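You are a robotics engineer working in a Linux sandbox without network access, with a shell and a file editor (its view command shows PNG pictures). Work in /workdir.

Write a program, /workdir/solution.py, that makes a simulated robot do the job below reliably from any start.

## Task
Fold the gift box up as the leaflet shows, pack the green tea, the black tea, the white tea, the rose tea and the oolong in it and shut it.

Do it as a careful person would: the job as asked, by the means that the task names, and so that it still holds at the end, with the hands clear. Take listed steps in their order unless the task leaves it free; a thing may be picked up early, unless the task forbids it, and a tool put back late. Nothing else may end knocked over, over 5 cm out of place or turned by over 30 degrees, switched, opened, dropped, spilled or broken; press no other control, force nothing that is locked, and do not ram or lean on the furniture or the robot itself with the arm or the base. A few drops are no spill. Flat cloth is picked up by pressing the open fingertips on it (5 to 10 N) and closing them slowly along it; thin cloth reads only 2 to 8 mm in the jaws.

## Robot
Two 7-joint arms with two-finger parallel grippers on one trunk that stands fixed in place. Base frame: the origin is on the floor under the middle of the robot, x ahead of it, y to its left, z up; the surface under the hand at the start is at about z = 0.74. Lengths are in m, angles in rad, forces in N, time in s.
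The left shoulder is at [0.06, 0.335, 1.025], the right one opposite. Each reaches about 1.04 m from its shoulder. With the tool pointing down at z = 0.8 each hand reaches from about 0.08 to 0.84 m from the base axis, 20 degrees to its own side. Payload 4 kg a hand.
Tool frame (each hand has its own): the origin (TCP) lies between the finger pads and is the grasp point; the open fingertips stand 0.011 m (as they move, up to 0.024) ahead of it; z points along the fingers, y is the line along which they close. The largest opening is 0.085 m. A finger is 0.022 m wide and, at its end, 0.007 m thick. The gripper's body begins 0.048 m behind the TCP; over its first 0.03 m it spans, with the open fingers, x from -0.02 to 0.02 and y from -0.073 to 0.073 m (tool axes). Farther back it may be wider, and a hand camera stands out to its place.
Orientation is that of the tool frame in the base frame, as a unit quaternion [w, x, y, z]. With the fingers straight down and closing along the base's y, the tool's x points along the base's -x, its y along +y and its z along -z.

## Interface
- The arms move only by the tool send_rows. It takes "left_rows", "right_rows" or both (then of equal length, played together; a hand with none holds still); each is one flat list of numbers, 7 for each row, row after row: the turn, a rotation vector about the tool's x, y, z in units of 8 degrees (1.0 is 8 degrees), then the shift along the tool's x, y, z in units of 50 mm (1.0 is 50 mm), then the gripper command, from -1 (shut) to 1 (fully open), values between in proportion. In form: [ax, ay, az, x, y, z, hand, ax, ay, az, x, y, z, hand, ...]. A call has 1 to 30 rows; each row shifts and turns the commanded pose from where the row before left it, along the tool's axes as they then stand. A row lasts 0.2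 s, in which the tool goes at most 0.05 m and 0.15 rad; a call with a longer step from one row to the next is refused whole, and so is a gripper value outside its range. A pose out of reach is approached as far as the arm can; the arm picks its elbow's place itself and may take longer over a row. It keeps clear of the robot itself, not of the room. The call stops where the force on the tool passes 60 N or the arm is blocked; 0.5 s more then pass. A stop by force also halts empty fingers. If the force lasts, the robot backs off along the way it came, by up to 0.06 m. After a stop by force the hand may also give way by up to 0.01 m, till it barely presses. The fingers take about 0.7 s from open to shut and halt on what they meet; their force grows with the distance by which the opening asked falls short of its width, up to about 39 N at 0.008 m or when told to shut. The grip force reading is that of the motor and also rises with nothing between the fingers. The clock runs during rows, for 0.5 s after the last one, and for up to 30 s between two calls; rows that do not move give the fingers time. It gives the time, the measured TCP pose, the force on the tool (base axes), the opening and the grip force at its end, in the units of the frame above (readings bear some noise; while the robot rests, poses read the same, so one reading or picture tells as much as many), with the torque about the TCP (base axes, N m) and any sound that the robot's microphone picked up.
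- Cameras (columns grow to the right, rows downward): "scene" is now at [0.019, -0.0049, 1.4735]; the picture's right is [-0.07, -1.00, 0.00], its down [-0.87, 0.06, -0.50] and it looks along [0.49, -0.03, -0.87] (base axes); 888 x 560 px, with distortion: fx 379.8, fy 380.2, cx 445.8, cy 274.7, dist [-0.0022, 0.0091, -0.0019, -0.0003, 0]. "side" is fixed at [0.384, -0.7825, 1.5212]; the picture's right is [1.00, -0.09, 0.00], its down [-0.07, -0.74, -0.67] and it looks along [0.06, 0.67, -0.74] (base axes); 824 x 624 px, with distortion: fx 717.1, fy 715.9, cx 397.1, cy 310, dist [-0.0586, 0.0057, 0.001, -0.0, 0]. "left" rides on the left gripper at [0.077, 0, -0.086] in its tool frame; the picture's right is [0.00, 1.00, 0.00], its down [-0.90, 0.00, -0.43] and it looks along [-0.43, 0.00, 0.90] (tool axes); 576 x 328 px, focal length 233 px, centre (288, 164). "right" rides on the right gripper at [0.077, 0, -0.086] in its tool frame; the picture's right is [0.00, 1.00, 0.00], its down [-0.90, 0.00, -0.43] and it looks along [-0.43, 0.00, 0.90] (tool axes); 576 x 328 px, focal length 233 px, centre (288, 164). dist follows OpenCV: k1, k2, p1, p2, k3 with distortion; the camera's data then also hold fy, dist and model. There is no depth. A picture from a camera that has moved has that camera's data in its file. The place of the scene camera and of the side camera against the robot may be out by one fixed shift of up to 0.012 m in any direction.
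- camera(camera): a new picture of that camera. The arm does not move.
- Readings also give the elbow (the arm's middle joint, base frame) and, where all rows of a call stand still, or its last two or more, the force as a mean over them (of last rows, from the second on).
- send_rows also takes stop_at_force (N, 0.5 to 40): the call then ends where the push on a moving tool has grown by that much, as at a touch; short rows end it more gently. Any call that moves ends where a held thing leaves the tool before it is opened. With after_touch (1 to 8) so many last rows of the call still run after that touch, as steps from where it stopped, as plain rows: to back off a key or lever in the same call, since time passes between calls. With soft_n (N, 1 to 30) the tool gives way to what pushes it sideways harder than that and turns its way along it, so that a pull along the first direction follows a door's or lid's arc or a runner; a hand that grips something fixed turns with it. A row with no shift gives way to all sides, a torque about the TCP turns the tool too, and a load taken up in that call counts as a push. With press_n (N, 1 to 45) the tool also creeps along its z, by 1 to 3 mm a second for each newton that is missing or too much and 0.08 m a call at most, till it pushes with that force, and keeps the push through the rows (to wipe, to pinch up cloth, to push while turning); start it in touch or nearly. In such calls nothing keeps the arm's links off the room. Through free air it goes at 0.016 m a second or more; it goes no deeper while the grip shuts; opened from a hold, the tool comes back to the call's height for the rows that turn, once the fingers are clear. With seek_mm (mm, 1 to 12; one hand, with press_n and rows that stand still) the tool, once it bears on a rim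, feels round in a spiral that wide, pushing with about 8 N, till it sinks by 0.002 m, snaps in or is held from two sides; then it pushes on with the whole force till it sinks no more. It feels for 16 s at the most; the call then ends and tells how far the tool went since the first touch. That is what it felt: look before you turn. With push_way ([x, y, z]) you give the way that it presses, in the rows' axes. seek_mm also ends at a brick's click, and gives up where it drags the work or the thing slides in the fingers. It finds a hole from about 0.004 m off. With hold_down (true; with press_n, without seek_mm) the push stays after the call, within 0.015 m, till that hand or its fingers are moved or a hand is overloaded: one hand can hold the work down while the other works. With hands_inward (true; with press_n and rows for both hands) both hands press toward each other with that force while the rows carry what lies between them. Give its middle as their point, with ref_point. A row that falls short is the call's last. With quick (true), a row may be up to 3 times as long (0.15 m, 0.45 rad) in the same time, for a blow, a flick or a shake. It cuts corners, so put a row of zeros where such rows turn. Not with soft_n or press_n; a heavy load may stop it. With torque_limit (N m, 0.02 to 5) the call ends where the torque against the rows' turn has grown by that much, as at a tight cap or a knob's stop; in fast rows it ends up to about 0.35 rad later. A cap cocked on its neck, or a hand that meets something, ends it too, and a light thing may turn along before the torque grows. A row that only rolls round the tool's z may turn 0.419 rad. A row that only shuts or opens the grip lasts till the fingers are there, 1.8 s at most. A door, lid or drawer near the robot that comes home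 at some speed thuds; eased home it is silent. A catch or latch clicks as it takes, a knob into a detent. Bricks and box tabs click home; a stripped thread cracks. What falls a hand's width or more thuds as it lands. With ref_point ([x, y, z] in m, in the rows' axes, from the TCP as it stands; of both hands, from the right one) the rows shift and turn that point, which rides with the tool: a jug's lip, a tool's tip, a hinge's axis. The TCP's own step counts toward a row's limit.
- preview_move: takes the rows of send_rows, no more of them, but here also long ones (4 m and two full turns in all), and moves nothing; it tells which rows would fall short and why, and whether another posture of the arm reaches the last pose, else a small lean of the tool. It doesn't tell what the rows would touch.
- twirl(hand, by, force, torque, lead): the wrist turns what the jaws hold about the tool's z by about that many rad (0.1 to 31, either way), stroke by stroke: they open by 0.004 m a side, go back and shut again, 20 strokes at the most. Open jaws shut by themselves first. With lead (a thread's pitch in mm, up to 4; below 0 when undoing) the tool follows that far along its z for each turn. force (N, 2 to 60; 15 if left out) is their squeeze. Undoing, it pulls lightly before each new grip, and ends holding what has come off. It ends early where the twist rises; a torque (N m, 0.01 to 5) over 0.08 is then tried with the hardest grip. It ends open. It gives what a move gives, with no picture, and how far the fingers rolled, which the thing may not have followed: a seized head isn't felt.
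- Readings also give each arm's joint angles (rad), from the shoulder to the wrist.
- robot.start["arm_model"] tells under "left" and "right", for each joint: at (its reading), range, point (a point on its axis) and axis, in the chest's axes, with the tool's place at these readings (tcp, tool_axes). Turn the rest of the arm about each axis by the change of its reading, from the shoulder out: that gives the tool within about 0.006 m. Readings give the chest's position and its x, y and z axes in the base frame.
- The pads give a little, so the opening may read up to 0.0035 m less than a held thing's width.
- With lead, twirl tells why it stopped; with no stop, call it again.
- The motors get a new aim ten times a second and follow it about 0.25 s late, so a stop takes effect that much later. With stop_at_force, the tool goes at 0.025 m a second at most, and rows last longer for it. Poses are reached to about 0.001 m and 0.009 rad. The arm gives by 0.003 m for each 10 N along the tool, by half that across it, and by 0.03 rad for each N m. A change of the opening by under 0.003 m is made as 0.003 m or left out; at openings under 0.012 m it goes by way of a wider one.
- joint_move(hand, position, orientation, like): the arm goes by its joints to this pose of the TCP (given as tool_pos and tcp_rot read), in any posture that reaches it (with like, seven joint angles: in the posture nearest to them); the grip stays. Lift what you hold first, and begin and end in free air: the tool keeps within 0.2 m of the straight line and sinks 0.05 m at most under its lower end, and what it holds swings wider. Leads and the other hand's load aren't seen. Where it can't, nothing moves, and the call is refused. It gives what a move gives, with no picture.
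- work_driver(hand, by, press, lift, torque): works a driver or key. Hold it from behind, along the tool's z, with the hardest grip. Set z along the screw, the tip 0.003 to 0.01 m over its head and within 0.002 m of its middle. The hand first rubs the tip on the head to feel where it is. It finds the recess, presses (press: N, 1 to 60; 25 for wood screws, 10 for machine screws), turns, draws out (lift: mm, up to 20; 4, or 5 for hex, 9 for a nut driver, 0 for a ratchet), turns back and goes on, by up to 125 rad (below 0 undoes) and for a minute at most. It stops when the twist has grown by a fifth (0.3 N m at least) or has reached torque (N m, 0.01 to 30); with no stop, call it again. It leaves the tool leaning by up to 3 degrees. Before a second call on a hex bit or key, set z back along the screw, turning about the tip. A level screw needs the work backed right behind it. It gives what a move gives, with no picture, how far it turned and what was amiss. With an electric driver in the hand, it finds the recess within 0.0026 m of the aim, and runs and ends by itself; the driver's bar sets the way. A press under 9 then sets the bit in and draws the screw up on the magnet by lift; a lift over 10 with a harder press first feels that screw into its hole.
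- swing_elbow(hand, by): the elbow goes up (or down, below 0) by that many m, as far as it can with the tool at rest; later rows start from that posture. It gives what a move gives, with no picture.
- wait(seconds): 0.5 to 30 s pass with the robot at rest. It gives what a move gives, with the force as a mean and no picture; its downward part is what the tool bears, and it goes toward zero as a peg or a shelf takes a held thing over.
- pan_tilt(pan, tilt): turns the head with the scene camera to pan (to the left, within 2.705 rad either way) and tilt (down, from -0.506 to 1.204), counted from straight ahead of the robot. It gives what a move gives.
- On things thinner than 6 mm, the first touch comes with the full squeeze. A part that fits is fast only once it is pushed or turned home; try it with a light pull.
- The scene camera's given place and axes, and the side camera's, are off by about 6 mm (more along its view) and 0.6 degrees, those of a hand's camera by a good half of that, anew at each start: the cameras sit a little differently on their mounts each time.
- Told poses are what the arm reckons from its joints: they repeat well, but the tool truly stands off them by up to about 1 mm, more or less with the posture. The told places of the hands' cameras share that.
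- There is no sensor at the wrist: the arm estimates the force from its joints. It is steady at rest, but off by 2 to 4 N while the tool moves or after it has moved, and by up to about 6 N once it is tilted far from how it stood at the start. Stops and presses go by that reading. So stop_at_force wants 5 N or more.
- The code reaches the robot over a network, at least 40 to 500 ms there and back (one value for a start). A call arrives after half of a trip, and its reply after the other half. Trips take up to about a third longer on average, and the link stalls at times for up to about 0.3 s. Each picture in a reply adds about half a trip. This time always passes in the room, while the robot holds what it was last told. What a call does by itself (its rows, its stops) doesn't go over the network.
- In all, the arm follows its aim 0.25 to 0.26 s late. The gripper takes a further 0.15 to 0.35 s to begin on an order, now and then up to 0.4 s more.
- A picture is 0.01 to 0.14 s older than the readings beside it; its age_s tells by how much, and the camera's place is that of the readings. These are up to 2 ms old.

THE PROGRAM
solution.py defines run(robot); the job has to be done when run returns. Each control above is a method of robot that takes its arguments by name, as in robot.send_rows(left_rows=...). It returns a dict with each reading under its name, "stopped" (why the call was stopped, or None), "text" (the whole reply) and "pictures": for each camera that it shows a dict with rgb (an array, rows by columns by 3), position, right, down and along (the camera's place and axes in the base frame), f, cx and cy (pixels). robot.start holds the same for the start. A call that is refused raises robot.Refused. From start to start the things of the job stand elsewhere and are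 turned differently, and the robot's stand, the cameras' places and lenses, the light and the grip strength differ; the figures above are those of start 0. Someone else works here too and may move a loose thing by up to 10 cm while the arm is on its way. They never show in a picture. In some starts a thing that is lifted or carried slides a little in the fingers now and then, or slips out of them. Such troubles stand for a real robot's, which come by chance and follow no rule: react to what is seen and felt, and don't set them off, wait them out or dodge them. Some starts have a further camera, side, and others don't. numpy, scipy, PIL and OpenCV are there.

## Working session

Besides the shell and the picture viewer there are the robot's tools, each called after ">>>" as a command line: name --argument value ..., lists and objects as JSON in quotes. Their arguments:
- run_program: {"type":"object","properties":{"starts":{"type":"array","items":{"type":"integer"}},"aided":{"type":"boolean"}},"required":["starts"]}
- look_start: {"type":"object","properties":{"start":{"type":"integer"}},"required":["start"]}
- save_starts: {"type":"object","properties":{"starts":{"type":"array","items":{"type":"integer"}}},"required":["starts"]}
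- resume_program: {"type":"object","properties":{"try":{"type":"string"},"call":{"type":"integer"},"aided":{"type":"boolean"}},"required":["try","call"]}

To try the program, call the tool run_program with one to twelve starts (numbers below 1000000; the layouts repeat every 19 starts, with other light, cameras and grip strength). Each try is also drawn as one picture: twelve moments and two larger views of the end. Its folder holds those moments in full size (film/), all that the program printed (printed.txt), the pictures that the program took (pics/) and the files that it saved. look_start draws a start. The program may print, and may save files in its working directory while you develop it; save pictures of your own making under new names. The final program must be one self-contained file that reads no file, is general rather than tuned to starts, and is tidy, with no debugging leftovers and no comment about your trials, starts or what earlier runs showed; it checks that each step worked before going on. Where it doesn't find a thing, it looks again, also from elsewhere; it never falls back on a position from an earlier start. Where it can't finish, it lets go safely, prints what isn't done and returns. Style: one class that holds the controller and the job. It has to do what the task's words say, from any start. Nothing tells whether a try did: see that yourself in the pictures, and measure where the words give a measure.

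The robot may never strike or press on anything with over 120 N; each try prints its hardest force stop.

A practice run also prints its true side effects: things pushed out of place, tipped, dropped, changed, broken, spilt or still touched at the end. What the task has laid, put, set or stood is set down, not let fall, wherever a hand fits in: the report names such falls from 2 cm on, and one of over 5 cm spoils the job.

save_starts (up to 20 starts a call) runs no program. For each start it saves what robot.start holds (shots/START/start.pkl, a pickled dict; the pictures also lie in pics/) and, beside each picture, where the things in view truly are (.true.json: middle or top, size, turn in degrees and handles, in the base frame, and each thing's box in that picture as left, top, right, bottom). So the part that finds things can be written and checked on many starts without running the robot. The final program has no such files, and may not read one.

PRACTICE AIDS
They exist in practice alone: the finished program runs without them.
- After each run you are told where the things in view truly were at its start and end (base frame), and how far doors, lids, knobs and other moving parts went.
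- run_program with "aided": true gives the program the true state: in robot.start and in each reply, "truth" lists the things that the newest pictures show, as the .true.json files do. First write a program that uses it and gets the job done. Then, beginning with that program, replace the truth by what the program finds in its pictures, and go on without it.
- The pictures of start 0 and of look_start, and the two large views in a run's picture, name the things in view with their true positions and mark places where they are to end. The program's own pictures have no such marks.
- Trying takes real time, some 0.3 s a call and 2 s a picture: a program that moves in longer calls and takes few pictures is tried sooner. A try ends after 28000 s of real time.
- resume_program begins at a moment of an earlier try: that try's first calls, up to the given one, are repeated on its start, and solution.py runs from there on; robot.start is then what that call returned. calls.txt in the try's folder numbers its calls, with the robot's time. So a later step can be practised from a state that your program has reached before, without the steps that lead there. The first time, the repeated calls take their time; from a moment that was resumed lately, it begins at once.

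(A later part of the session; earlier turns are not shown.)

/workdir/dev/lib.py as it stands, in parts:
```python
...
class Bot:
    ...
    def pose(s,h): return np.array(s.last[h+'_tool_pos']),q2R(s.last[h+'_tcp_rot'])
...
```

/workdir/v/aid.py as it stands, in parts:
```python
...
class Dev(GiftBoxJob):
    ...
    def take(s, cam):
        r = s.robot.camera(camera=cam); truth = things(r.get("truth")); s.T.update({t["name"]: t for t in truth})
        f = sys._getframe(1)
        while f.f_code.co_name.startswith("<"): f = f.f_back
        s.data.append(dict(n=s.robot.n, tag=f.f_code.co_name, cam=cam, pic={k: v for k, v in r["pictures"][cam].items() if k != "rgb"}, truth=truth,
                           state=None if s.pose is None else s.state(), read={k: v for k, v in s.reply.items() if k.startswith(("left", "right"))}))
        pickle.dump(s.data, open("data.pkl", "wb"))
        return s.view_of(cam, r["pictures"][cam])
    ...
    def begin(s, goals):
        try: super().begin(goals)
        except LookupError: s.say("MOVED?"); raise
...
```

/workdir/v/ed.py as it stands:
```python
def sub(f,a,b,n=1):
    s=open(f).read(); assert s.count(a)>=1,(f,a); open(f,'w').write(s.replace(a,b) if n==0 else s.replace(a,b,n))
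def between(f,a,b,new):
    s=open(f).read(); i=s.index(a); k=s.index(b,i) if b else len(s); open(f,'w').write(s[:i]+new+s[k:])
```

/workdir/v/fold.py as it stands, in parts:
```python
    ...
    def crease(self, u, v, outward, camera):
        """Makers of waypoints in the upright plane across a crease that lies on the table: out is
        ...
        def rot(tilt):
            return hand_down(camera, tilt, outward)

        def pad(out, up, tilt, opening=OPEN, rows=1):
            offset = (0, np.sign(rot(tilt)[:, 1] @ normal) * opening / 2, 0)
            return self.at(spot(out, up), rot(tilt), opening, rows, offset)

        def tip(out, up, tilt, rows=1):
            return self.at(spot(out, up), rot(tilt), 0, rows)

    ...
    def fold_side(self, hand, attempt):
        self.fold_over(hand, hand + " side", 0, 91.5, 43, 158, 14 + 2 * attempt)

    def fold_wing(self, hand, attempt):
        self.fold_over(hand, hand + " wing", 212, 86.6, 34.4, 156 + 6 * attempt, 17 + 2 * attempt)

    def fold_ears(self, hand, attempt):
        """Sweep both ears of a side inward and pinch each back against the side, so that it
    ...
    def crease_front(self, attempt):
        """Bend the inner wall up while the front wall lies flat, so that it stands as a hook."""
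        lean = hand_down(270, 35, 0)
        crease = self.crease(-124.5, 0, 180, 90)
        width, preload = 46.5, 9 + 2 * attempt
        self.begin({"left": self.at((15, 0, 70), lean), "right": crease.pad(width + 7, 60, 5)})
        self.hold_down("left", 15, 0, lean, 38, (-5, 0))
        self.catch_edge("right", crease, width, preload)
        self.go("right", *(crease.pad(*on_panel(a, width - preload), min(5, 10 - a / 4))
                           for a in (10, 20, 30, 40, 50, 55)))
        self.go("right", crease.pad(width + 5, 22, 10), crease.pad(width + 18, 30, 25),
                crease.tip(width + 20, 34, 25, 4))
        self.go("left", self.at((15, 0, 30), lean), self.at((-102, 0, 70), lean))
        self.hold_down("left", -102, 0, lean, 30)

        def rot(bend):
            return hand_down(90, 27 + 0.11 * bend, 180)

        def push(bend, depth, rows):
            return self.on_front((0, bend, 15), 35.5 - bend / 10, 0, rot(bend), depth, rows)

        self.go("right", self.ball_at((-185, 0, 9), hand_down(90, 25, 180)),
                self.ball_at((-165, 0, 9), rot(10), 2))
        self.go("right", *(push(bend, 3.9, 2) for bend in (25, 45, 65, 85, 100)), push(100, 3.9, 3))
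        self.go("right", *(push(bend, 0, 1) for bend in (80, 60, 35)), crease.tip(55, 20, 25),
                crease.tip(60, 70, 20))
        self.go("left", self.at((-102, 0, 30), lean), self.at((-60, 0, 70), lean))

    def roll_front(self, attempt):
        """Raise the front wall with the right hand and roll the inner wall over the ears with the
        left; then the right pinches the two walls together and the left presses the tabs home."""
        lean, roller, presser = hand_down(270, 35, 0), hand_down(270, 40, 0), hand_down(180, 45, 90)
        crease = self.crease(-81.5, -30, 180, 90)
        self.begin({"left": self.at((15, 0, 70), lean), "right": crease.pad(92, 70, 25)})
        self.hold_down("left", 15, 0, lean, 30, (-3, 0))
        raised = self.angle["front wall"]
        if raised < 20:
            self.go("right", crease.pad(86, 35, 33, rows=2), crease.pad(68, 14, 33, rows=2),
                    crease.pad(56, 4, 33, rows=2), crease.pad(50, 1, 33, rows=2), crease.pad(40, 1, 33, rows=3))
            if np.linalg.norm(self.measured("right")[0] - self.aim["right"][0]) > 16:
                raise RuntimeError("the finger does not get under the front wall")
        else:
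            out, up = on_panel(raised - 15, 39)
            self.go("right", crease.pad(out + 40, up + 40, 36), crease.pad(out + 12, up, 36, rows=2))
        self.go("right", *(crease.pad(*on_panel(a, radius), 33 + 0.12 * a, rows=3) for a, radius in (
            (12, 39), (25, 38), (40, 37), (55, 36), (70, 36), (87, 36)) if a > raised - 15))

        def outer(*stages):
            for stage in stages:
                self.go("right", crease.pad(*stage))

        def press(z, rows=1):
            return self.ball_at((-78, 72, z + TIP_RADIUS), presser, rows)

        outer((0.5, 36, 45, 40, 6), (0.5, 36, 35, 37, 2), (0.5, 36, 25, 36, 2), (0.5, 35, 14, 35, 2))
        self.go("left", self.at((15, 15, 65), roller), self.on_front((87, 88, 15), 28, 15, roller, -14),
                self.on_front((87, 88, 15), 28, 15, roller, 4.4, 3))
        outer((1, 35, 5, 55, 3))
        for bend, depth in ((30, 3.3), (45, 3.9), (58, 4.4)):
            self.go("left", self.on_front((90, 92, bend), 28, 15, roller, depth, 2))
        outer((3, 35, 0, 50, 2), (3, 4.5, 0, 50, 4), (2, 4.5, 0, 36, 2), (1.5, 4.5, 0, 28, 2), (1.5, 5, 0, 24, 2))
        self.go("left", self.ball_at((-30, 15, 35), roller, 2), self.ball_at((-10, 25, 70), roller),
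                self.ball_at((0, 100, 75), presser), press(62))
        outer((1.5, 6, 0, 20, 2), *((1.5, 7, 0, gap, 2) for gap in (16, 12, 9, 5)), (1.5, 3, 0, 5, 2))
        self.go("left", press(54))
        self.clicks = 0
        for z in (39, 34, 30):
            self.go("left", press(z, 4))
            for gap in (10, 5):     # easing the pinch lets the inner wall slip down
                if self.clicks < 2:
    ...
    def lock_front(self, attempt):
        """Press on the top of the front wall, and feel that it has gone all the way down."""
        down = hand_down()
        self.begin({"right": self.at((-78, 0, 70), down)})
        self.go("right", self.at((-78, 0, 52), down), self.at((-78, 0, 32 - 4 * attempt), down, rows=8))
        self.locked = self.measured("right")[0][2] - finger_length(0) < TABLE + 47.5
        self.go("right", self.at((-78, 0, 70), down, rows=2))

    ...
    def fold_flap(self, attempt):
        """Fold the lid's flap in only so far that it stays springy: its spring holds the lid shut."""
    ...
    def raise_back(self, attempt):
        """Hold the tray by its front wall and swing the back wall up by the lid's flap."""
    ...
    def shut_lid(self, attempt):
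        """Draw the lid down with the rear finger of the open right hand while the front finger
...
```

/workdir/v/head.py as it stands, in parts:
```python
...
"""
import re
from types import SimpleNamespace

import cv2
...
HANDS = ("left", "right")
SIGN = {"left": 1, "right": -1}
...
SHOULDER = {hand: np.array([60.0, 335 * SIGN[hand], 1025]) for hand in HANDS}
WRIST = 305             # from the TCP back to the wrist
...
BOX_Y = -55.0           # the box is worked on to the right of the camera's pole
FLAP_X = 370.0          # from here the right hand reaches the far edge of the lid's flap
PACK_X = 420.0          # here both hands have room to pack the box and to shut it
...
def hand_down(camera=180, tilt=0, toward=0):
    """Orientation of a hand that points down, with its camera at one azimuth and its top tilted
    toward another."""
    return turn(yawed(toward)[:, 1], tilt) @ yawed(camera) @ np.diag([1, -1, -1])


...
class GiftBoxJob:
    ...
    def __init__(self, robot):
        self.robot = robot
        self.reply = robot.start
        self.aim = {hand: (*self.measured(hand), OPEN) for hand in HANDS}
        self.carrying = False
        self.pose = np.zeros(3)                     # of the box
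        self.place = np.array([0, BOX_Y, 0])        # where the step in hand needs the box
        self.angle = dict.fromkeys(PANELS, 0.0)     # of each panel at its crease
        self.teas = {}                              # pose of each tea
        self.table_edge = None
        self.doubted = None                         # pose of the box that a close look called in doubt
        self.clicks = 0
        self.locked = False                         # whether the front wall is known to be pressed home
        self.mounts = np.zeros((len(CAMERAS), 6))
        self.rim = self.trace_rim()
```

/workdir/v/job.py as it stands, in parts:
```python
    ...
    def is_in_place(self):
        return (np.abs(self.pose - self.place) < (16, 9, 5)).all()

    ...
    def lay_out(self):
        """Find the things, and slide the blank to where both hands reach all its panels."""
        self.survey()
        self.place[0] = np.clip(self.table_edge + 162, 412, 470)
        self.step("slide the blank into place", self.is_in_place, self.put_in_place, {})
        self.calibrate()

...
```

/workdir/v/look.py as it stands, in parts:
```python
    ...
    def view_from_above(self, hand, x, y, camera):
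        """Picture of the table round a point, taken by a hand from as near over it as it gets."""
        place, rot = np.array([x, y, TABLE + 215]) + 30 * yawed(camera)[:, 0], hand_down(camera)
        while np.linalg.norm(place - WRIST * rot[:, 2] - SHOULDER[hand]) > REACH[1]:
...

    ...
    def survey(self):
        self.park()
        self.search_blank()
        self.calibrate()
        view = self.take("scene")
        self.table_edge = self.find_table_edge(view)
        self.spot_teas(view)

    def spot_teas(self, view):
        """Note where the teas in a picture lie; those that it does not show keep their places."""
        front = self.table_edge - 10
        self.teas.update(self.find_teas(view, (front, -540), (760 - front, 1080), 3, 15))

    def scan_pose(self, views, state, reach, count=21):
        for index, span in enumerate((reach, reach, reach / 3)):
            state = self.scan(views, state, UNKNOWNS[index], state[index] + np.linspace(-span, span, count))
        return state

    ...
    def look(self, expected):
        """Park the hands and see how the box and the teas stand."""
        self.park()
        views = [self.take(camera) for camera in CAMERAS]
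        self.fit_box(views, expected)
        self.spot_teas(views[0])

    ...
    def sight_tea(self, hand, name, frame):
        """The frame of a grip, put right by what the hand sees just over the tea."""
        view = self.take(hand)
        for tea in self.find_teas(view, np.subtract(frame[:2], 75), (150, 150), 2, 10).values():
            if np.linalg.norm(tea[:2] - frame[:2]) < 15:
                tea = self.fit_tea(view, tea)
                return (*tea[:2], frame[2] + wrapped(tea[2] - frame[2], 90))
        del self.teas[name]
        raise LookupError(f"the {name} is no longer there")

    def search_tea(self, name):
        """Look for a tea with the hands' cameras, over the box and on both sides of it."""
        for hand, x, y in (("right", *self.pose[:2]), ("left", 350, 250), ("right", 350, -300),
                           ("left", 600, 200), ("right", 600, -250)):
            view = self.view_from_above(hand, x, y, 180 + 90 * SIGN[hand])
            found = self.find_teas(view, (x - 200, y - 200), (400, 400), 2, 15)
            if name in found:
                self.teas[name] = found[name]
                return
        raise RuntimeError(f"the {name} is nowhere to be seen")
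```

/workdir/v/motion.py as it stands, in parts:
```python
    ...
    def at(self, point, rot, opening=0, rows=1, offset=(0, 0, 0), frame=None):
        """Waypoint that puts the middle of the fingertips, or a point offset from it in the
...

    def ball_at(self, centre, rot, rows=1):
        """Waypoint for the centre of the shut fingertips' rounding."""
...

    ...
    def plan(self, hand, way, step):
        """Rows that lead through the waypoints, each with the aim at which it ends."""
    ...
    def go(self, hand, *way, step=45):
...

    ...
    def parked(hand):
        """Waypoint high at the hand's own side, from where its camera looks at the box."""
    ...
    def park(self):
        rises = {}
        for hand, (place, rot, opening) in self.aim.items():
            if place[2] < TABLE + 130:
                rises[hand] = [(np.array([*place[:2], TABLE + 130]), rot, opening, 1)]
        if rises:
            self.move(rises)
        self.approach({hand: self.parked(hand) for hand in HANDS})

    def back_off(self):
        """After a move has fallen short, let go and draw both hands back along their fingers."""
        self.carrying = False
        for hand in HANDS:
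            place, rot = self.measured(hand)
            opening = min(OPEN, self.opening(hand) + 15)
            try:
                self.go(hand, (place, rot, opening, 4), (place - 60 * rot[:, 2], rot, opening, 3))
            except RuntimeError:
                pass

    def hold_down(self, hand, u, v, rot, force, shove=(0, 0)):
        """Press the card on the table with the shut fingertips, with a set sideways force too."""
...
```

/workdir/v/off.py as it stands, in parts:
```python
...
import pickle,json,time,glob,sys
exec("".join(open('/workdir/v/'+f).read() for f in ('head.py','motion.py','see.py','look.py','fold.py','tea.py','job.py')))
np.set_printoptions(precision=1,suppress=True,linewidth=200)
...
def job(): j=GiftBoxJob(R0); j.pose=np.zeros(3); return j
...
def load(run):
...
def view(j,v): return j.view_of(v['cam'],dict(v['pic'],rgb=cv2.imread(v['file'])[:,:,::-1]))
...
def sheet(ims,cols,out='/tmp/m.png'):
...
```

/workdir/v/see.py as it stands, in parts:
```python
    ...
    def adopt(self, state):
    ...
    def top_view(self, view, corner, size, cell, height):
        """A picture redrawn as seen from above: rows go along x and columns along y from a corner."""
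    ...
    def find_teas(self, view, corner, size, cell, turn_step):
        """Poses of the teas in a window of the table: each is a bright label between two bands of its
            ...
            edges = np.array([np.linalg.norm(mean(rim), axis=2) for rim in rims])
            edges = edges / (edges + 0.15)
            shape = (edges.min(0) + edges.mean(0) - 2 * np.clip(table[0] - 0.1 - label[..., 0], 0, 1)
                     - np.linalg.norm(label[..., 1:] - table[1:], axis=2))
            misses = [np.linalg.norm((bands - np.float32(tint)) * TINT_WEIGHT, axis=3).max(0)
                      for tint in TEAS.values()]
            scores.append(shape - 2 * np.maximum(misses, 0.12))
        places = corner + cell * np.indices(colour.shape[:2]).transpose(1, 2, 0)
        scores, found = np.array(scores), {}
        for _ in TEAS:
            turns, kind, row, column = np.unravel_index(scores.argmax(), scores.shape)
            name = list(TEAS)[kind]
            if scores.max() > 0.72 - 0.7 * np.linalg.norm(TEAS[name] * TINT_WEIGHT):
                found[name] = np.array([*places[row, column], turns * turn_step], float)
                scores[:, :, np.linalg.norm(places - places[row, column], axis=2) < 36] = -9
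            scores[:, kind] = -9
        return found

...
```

```bash
cd /workdir; grep -v "hold_down" runs/073_start13/log.txt | tail -14 | cut -c1-330; grep JOINTS runs/073_start13/log.txt; echo; grep JOINTS runs/073_start9/log.txt | sed -n '1p;6p;10p;14p;18p;22p'; echo;  grep "LOOK\|SIGHT\|MOVED" runs/073_start12/log.txt | sed 's/A=.*rw=..//' | cut -c1-150 | tail -22 | head -12
```

```text
JOINTS [-1.0, 0.9, -1.1, 1.9, -0.3, 0.9, 1.9] [-1.3, 1.3, -1.5, 1.7, 0.3, 1.2, 1.4]
162 346s roll_front |l [16,0,69] F[0,0,0] w0 g29 |r [-133,-29,88] F[0,-2,0] w85 g0   
169 358s roll_front |r [-92,-29,26] F[-12,-1,5] w86 g1 B=48  
170 362s roll_front |r [-55,-29,67] F[-5,-1,-1] w85 g0 B=45 A=83  
171 364s roll_front |r [-68,-30,52] F[0,-2,1] w41 g1 A=87  
172 366s roll_front |r [-66,-30,47] F[-1,-1,2] w36 g0 B=55 C=18 A=89  
173 367s roll_front |r [-65,-30,46] F[-2,-1,2] w36 g1 B=62 C=19  
174 368s roll_front |r [-63,-29,42] F[-1,-2,5] w36 g0 B=70 C=24 rfe=97  
175 370s roll_front |l [15,14,54] F[-1,2,0] w0 g29    left hand out of reach, approached as far as the arm can: row 2 (row 2: joint 6 at its end (1 is at the shoulder); short by 0.01 m and 0.017 rad)
176 372s back_off |l [16,14,57] F[-1,3,-1] w15 g0    left hand out of reach, approached as far as the arm can: row 5 (row 5: joint 6 at its end (1 is at the shoulder); short by 0.017 m and 0.0 rad)
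177 374s back_off |r [-78,-29,103] F[0,0,0] w51 g0 box(18,1,2,1) C=16 B=45 rfe=94 A=51  
178 375s park box(18,1,2,1)   left hand out of reach, approached as far as the arm can: row 2 (row 2: joint 6 at its end (1 is at the shoulder); short by 0.028 m and 0.0 rad)
179 378s back_off |l [15,15,86] F[-1,1,0] w30 g0 box(18,1,2,1)   left hand out of reach, approached as far as the arm can: row 5 (row 5: joint 6 at its end (1 is at the shoulder); short by 0.017 m and 0.0 rad)
180 380s back_off |r [-93,-29,172] F[-1,0,-1] w66 g0 box(18,1,2,1)  
JOINTS [-1.0, 0.8, -1.0, 1.9, -0.4, 0.9, 2.0] [-1.2, 1.0, -1.1, 1.7, -0.1, 1.1, 1.9]
JOINTS [-1.0, 0.8, -1.0, 1.9, -0.4, 0.9, 2.0] [-1.2, 1.0, -1.1, 1.7, -0.1, 1.2, 1.9]
JOINTS [-1.1, 0.9, -1.1, 1.9, -0.3, 0.9, 1.8] [-1.2, 1.0, -1.2, 1.7, -0.1, 1.1, 1.8]
JOINTS [-1.1, 0.9, -1.1, 1.9, -0.3, 0.9, 1.8] [-1.2, 1.0, -1.2, 1.7, -0.1, 1.1, 1.8]
JOINTS [-1.1, 0.9, -1.2, 1.9, -0.2, 0.9, 1.8] [-1.2, 1.0, -1.2, 1.7, -0.1, 1.1, 1.8]
JOINTS [-1.1, 0.9, -1.1, 1.9, -0.3, 0.9, 1.8] [-1.2, 1.0, -1.2, 1.7, -0.0, 1.1, 1.8]
JOINTS [-1.0, 0.9, -1.1, 1.9, -0.3, 0.9, 1.9] [-1.3, 1.3, -1.5, 1.7, 0.3, 1.2, 1.4]

JOINTS [-1.0, 0.8, -0.9, 1.9, -0.5, 0.9, 2.1] [-1.2, 0.9, -1.0, 1.7, -0.3, 1.2, 2.0]
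JOINTS [-1.1, 1.2, -1.4, 1.9, 0.2, 0.8, 1.4] [-1.2, 0.9, -1.0, 1.7, -0.3, 1.2, 2.0]
JOINTS [-1.1, 1.2, -1.5, 1.9, 0.3, 0.9, 1.3] [-1.3, 1.4, -1.6, 1.7, 0.4, 1.2, 1.3]
JOINTS [-1.1, 1.2, -1.5, 1.9, 0.2, 0.9, 1.4] [-1.3, 1.3, -1.6, 1.7, 0.4, 1.2, 1.3]
JOINTS [-1.1, 1.2, -1.5, 1.9, 0.3, 0.9, 1.3] [-1.3, 1.3, -1.5, 1.7, 0.3, 1.2, 1.4]
JOINTS [-1.1, 1.4, -1.7, 1.9, 0.5, 1.0, 1.0] [-1.3, 1.4, -1.6, 1.7, 0.4, 1.2, 1.3]

LOOK 217 367s q0.91 [457.1 -51.2  -0.4] err[ 1.1 -0.2 -0.4]  !white tea
LOOK 236 400s q0.87 [453.3 -48.6  -0.9] err[ 1.3 -0.6  0.1]  !white tea
LOOK 246 414s q0.86 [371.9 -54.5   0.1] err[ 0.9 -0.5  0.1]  !white tea
LOOK 263 441s q0.86 [369.7 -50.3  -0.1] err[ 0.7 -0.3 -0.1]  !white tea
LOOK 277 468s q0.90 [421.5 -55.3  -0.1] err[ 1.5 -0.3 -0.1]  !white tea
LOOK 286 482s q0.88 [421.4 -55.2  -0.1] err[ 1.4 -0.2 -0.1]  !white tea
SIGHT green tea [ 0.8 -0.8 90. ]
LOOK 298 503s q0.87 [421.4 -55.3  -0.1] err[ 1.4 -0.3 -0.1]  !white tea
SIGHT black tea [  0.8   0.  359. ]
LOOK 310 523s q0.84 [421.5 -55.4  -0. ] err[ 1.5 -0.4 -0. ]  !white tea
LOOK 320 535s q0.84 [421.5 -55.3  -0. ] err[ 1.5 -0.3 -0. ] /90 !white tea
LOOK 330 546s q0.84 [421.5 -55.3  -0.1] err[ 1.5 -0.3 -0.1]  !white tea
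```

```bash
cd /workdir/v; cat > t13.py <<'E'
from off import *
st=pickle.load(open('../shots/0/start.pkl','rb'))
for h in HANDS:
    m=st['arm_model'][h]
    print(h, {k:(v if k!='joints' else '') for k,v in m.items()} if isinstance(m,dict) else '')
    for jn in m['joints'] if 'joints' in m else []: print(jn)
E
python3 t13.py; ls ../dev; cat > t14.py <<'E'
from off import *
d=load('073_start12'); j=job()
sel=[v for v in d if v['n']>=305 and v['n']<=335]
print([(v['n'],v['tag'],v['cam']) for v in sel])
ims=[]
for v in sel:
    if v['tag']!='look' or v['cam']=='scene': ims.append(cv2.resize(cv2.imread(v['file'])[:,:,::-1],(576,340)))
sheet(ims[:6],3)
E
python3 t14.py
```

```text
left {'at': [-0.04049, 0.50283, -0.60266, 1.38178, 0.28554, 1.34286, 2.57296], 'range': [[-3.05433, 3.05433], [-2.19911, 2.19911], [-3.05433, 3.05433], [0.03491, 2.53073], [-3.05433, 3.05433], [-2.04204, 2.04204], [-3.05433, 3.05433]], 'point': [[0.06, 0.33, -0.1284], [0.0598, 0.3354, 0.0], [0.1608, 0.3458, 0.1843], [0.2592, 0.3446, 0.3704], [0.4274, 0.23, 0.3252], [0.5144, 0.1743, 0.3013], [0.5145, 0.1743, 0.1339]], 'axis': [[0.0, 0.0, -1.0], [-0.0404, 0.9992, 0.0], [0.4815, 0.0195, 0.8762], [0.4629, 0.8433, -0.2731], [0.8214, -0.5239, -0.2253], [0.538, 0.843, 0.0013], [0.0014, 0.0007, -1.0]], 'slides': [False, False, False, False, False, False, False], 'tcp': [0.5147, 0.1744, -0.0082], 'tool_axes': [[-1.0, -0.0006, -0.0014], [-0.0006, 1.0, 0.0007], [0.0014, 0.0007, -1.0]]}
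right {'at': [-0.49271, 0.74019, -1.08769, 1.39958, 0.65432, 1.38736, 2.54155], 'range': [[-3.05433, 3.05433], [-2.19911, 2.19911], [-3.05433, 3.05433], [0.03491, 2.53073], [-3.05433, 3.05433], [-2.04204, 2.04204], [-3.05433, 3.05433]], 'point': [[0.06, -0.33, -0.1284], [0.0575, -0.3347, 0.0], [0.1795, -0.4075, 0.1553], [0.3022, -0.47, 0.3145], [0.4691, -0.3498, 0.2802], [0.555, -0.2909, 0.2608], [0.555, -0.291, 0.0933]], 'axis': [[0.0, 0.0, 1.0], [0.4729, 0.8811, 0.0], [-0.5942, 0.319, -0.7384], [-0.3564, 0.7186, 0.5972], [-0.8117, -0.5546, 0.1829], [-0.5644, 0.8255, -0.0014], [-0.0004, 0.0015, 1.0]], 'slides': [False, False, False, False, False, False, False], 'tcp': [0.555, -0.2912, -0.0487], 'tool_axes': [[-1.0, 0.0003, -0.0004], [0.0003, 1.0, -0.0015], [0.0004, -0.0015, -1.0]]}
d1.py
e1.py
e2.py
e3.py
e4.py
e5.py
e6.py
job.py
job11.py
job12.py
job2.py
job3.py
job4.py
job5.py
job6.py
job8.py
lib.py
mk.sh
mont.py
p.sh
r1.py
r10.py
r2.py
r3.py
r4.py
r5.py
r6.py
r7.py
r8.py
r9.py
top.py
vis.py
[(308, 'look', 'scene'), (309, 'look', 'left'), (310, 'look', 'right'), (312, 'view_from_above', 'right'), (315, 'sight_tea', 'right'), (318, 'look', 'scene'), (319, 'look', 'left'), (320, 'look', 'right'), (322, 'view_from_above', 'right'), (325, 'sight_tea', 'right'), (328, 'look', 'scene'), (329, 'look', 'left'), (330, 'look', 'right'), (332, 'view_from_above', 'right'), (335, 'sight_tea', 'right')]
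```

View /tmp/m.png

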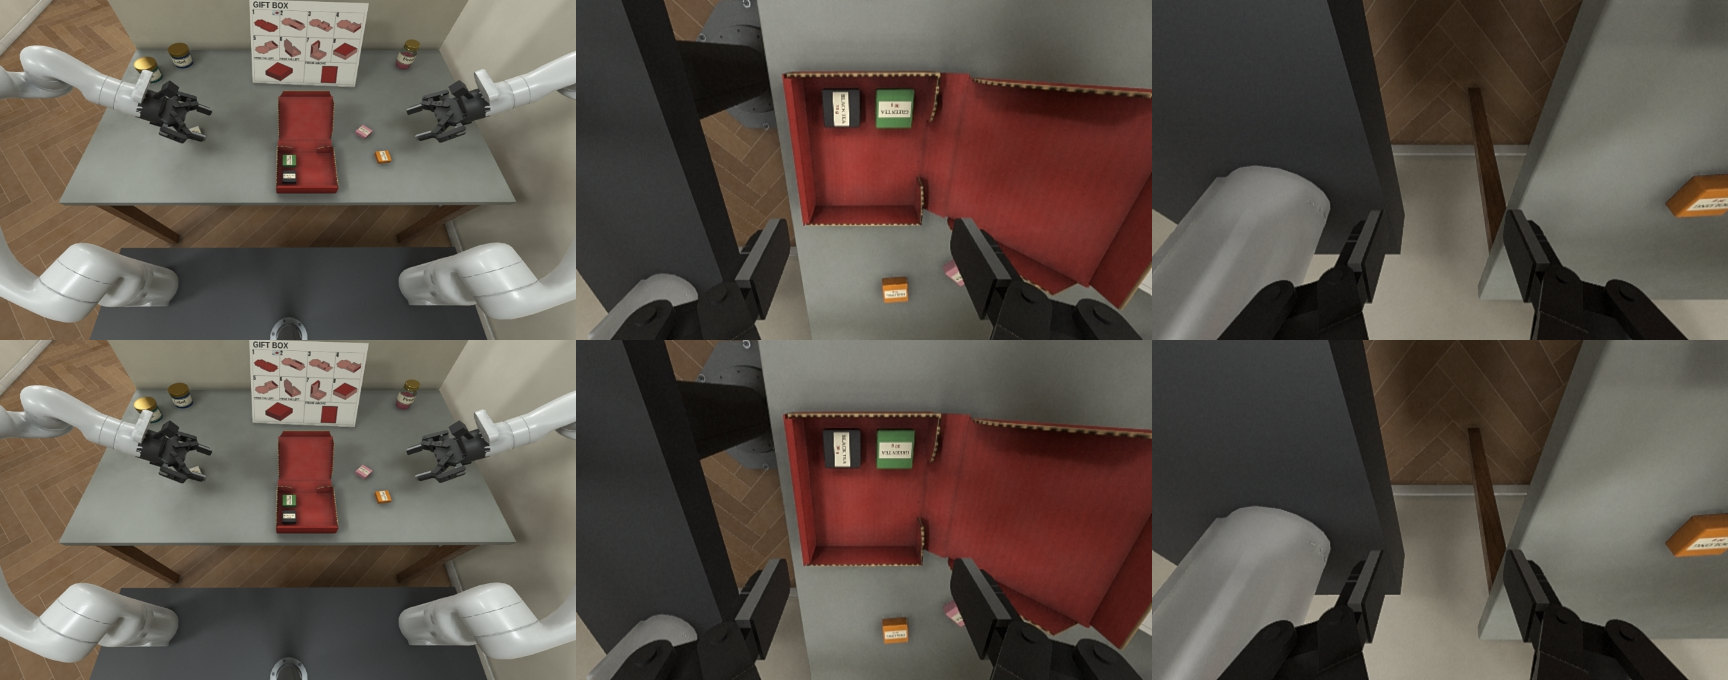

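```bash
cd /workdir/v; cat > /tmp/e.py <<'E'
import sys; sys.path.insert(0,'/workdir/v')
from ed import *
sub('fold.py','''                    crease.pad(56, 4, 33, rows=2), crease.pad(50, 1, 33, rows=2), crease.pad(40, 1, 33, rows=3))''',
'''                    crease.pad(56, 4.5, 33, rows=2), crease.pad(50, 3.3, 33, rows=2),
                    crease.pad(45, 1.5, 33, rows=2), crease.pad(40, 1, 33, rows=2))''')
sub('fold.py','''self.go("left", self.at((15, 15, 65), roller), self.on_front''','''self.go("left", self.at((5, 15, 50), lean), self.on_front''')
sub('fold.py','''self.begin({"left": self.at((15, 0, 70), lean),''','''self.begin({"left": self.at((0, 10, 65), lean),''',0)
sub('fold.py','''self.ball_at((-10, 25, 70), roller),''','''self.ball_at((-15, 25, 70), lean),''')
sub('job.py','412, 470','412, 460'); sub('aid.py','412, 470','412, 460')
sub('job.py','''        return (np.abs(self.pose - self.place) < (16, 9, 5)).all()''','''        return (np.abs(self.pose - self.place + (4, 0, 0)) < (12, 9, 5)).all()''')
sub('motion.py','''        if rises:
            self.move(rises)
''','''        if rises:
            with suppress(RuntimeError):    # a stretched arm rises only part of the way
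                self.move(rises)
''')
sub('motion.py','''            try:
                self.go(hand, (place, rot, opening, 4), (place - 60 * rot[:, 2], rot, opening, 3))
            except RuntimeError:
                pass
''','''            with suppress(RuntimeError):
                self.go(hand, (place, rot, opening, 4), (place - 60 * rot[:, 2], rot, opening, 3))
''')
sub('head.py','import re\n','import re\nfrom contextlib import suppress\n')
E
python3 /tmp/e.py; cat > t15.py <<'E'
from off import *
def margins(hand,place,rot):
    w=place-WRIST*rot[:,2]; s=SHOULDER[hand]; d=np.linalg.norm(w-s); line=(w-s)/d
    g=np.degrees(np.arccos(np.clip((314**2+d*d-421**2)/(2*314*d),-1,1)))
    up=np.array([0,0,1.])-line[2]*line; up/=np.linalg.norm(up); out=np.cross(up,line)*SIGN[hand]
    js=[]
    for sw in (0,15,30,45):
        e=np.cos(np.radians(sw))*up+np.sin(np.radians(sw))*out
        f=np.cos(np.radians(g))*line-np.sin(np.radians(g))*e; js.append(np.degrees(np.arccos(f@rot[:,2])))
    return d,min(js),np.hypot(*w[:2])
acts={'side r':lambda j:j.fold_side('right',0),'side l':lambda j:j.fold_side('left',0),'ears l':lambda j:j.fold_ears('left',0),'ears r':lambda j:j.fold_ears('right',0),
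 'crease':lambda j:j.crease_front(0),'roll':lambda j:j.roll_front(0),'lock':lambda j:j.lock_front(0),'wing r':lambda j:j.fold_wing('right',0),'wing l':lambda j:j.fold_wing('left',0)}
def check(name,act,xs,**ang):
    res={h:[] for h in HANDS}
    for x in xs:
      for y in (-64,-46):
        j=job(); j.pose=np.array([x,y,0.]); j.angle.update({k.replace('_',' '):v for k,v in ang.items()})
        for h in HANDS: j.aim[h]=j.parked(h)[:3]
        def move(ways,step=45):
            for h,way in ways.items():
                for _,aim in j.plan(h,way,step): res[h].append(margins(h,*aim[:2])); j.aim[h]=aim
        j.move=move; j.begin=j.approach; j.measured=lambda h:j.aim[h][:2]; j.force=lambda h:np.zeros(3)
        j.hold_down=lambda h,u,v,rot,*a:j.go(h,j.at((u,v,0),rot))
        act(j); j.park()
    print(name,*(f"{h}: d {min(r[0] for r in res[h]):.0f}-{max(r[0] for r in res[h]):.0f} j6 {max(r[1] for r in res[h]):.0f} pole {min(r[2] for r in res[h]):.0f} |" for h in HANDS))
for n,a in acts.items(): check(n,a,(396,468))
check('flap',lambda j:j.fold_flap(0),(354,378)); check('raise',lambda j:j.raise_back(0),(354,378,428)); check('shut',lambda j:j.shut_lid(0),(404,428),back_wall=41,lid=6)
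E
python3 t15.py; python3 -c "
import pickle
for r in ('073_start13','073_start12','073_start1'):
    d=pickle.load(open(f'../runs/{r}/data.pkl','rb')); print([x['after']['edge'] for x in d if 'after' in x][0])"
```

```text
side r left: d 402-487 j6 49 pole 407 | right: d 336-485 j6 65 pole 424 |
side l left: d 344-503 j6 52 pole 398 | right: d 354-475 j6 65 pole 446 |
ears l left: d 316-607 j6 59 pole 283 | right: d 354-475 j6 65 pole 446 |
ears r left: d 402-487 j6 49 pole 407 | right: d 254-560 j6 65 pole 315 |
crease left: d 424-731 j6 113 pole 485 | right: d 261-475 j6 65 pole 80 |
roll left: d 270-731 j6 110 pole 396 | right: d 244-475 j6 65 pole 119 |
lock left: d 427-427 j6 49 pole 657 | right: d 382-475 j6 65 pole 321 |
wing r left: d 427-668 j6 61 pole 619 | right: d 475-652 j6 73 pole 623 |
wing l left: d 427-694 j6 72 pole 609 | right: d 475-640 j6 65 pole 649 |
flap left: d 427-537 j6 49 pole 378 | right: d 473-694 j6 85 pole 607 |
raise left: d 234-427 j6 49 pole 338 | right: d 327-729 j6 93 pole 185 |
shut left: d 255-526 j6 49 pole 171 | right: d 277-672 j6 82 pole 170 |
308
308
208
```

```bash
cd /workdir/v; cat > /tmp/e.py <<'E'
import sys; sys.path.insert(0,'/workdir/v')
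from ed import *
sub('head.py','FLAP_X = 370.0','FLAP_X = 378.0')
sub('fold.py','''        self.begin({"left": self.at((0, 10, 65), lean), "right": crease.pad(width + 7, 60, 5)})
        self.hold_down("left", 15, 0, lean, 38, (-5, 0))''','''        self.begin({"left": self.at((0, 0, 65), lean), "right": crease.pad(width + 7, 60, 5)})
        self.hold_down("left", 0, 0, lean, 38, (-5, 0))''')
sub('fold.py','''crease.pad(width + 18, 30, 25),
                crease.tip(width + 20, 34, 25, 4))
        self.go("left", self.at((15, 0, 30), lean),''','''crease.pad(width + 18, 30, 20),
                crease.tip(width + 20, 34, 20, 4))
        self.go("left", self.at((0, 0, 30), lean),''')
sub('fold.py','hand_down(90, 25, 180))','hand_down(90, 20, 180))')
sub('fold.py','crease.tip(55, 20, 25)','crease.tip(55, 20, 22)')
E
python3 /tmp/e.py; python3 t15.py | grep "crease\|raise"; cat > t14.py <<'E'
from off import *
d=load('073_start12'); j=job()
for v in d:
    if v['n'] in (312,):
        j.adopt(v['state']); w=view(j,v); x,y=j.pose[:2]
        print(j.find_teas(w,(x-200,y-200),(400,400),2,15))
        ims=[j.top_view(w,(x-200,y-200),(400,400),1,18).astype(np.uint8)[::-1,::-1]]
v=[v for v in d if v['n']==308][0]; w=view(j,v); ims.append(j.top_view(w,(298,-540),(462,1080),1.2,18).astype(np.uint8)[::-1,::-1])
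sheet(ims,2)
E
python3 t14.py
```

```text
crease left: d 424-720 j6 109 pole 485 | right: d 261-475 j6 65 pole 87 |
raise left: d 234-427 j6 49 pole 338 | right: d 327-729 j6 93 pole 185 |
{'green tea': array([457.5,  -3.4,  90. ]), 'black tea': array([395.5,  -1.4,   0. ]), 'white tea': array([ 221.5, -251.4,   90. ]), 'rose tea': array([287.5,  78.6,  60. ])}
```

View /tmp/m.png

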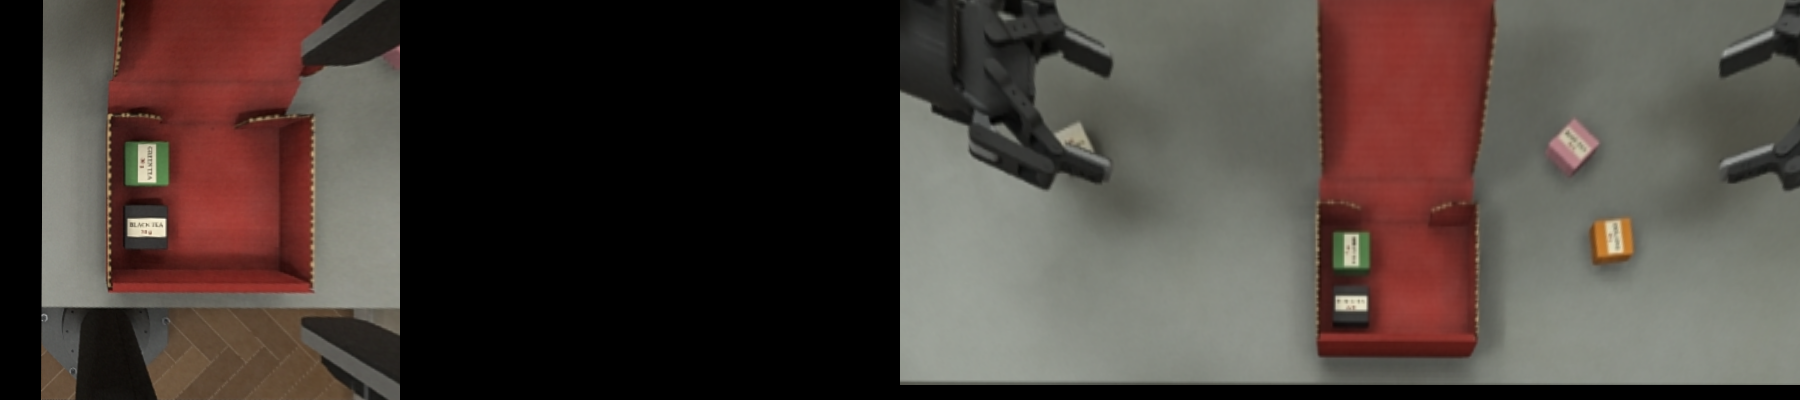

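```bash
cd /workdir/v; cat > /tmp/e.py <<'E'
import sys; sys.path.insert(0,'/workdir/v')
from ed import *
sub('head.py','''        self.table_edge = None
''','''        self.empty = []                             # places where a close look showed no tea
        self.table_edge = None
''')
sub('see.py','''        scores, found = np.array(scores), {}
''','''        scores, found = np.array(scores), {}
        refuted = sum(np.linalg.norm(places - place, axis=2) < 20 for place in self.empty)
        scores[:, :, (places[..., 0] < self.table_edge) | (refuted > 1)] = -9
''')
between('look.py','    def spot_teas(self','    def scan_pose','''    def teas_on_table(self, view):
        front = self.table_edge - 30
        return self.find_teas(view, (front, -540), (790 - front, 1080), 3, 15)

''')
sub('look.py','self.spot_teas(view)','self.teas = self.teas_on_table(view)')
sub('look.py','self.spot_teas(views[0])','self.teas.update(self.teas_on_table(views[0]))')
sub('look.py','''        """Park the hands and see how the box and the teas stand."""''','''        """Park the hands and see how the box and the teas stand; hidden teas keep their places."""''')
sub('look.py','''        del self.teas[name]
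        raise LookupError''','''        self.empty.append(self.teas.pop(name)[:2])
        raise LookupError''')
between('look.py','    def search_tea(self',None,'''    def search_tea(self, name):
        """Look for a hidden tea with one hand after the other over the box and on both sides of it."""
        for hand, x, y in (("left", *self.pose[:2]), ("right", *self.pose[:2]), ("left", 400, 250),
                           ("right", 400, -300), ("left", 600, 200), ("right", 600, -250)):
            view = self.view_from_above(hand, x, y, 180 + 90 * SIGN[hand])
            found = {**self.teas_on_table(self.take("scene")),
                     **self.find_teas(view, (x - 200, y - 200), (400, 400), 2, 15)}
            if name in found:
                self.teas[name] = found[name]
                return self.park()
        raise RuntimeError(f"the {name} is nowhere to be seen")

''')
E
python3 /tmp/e.py; ./mk.sh aid.py; python3 - <<'E'
import sys; sys.path.insert(0,'/workdir/v')
import os; os.chdir('/workdir/v')
from off import *
d=load('073_start12'); j=job(); j.table_edge=308
for v in d:
    if v['n'] in (308,312):
        j.adopt(v['state']); w=view(j,v); x,y=j.pose[:2]
        print(j.find_teas(w,(x-200,y-200),(400,400),2,15) if v['n']==312 else j.teas_on_table(w))
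E
```

```text
{'green tea': array([458.,  -3.,  90.]), 'black tea': array([395.,   0.,   0.]), 'rose tea': array([ 587., -270.,  135.]), 'oolong': array([ 473., -318.,   90.])}
{'green tea': array([457.5,  -3.4,  90. ]), 'black tea': array([395.5,  -1.4,   0. ])}
```

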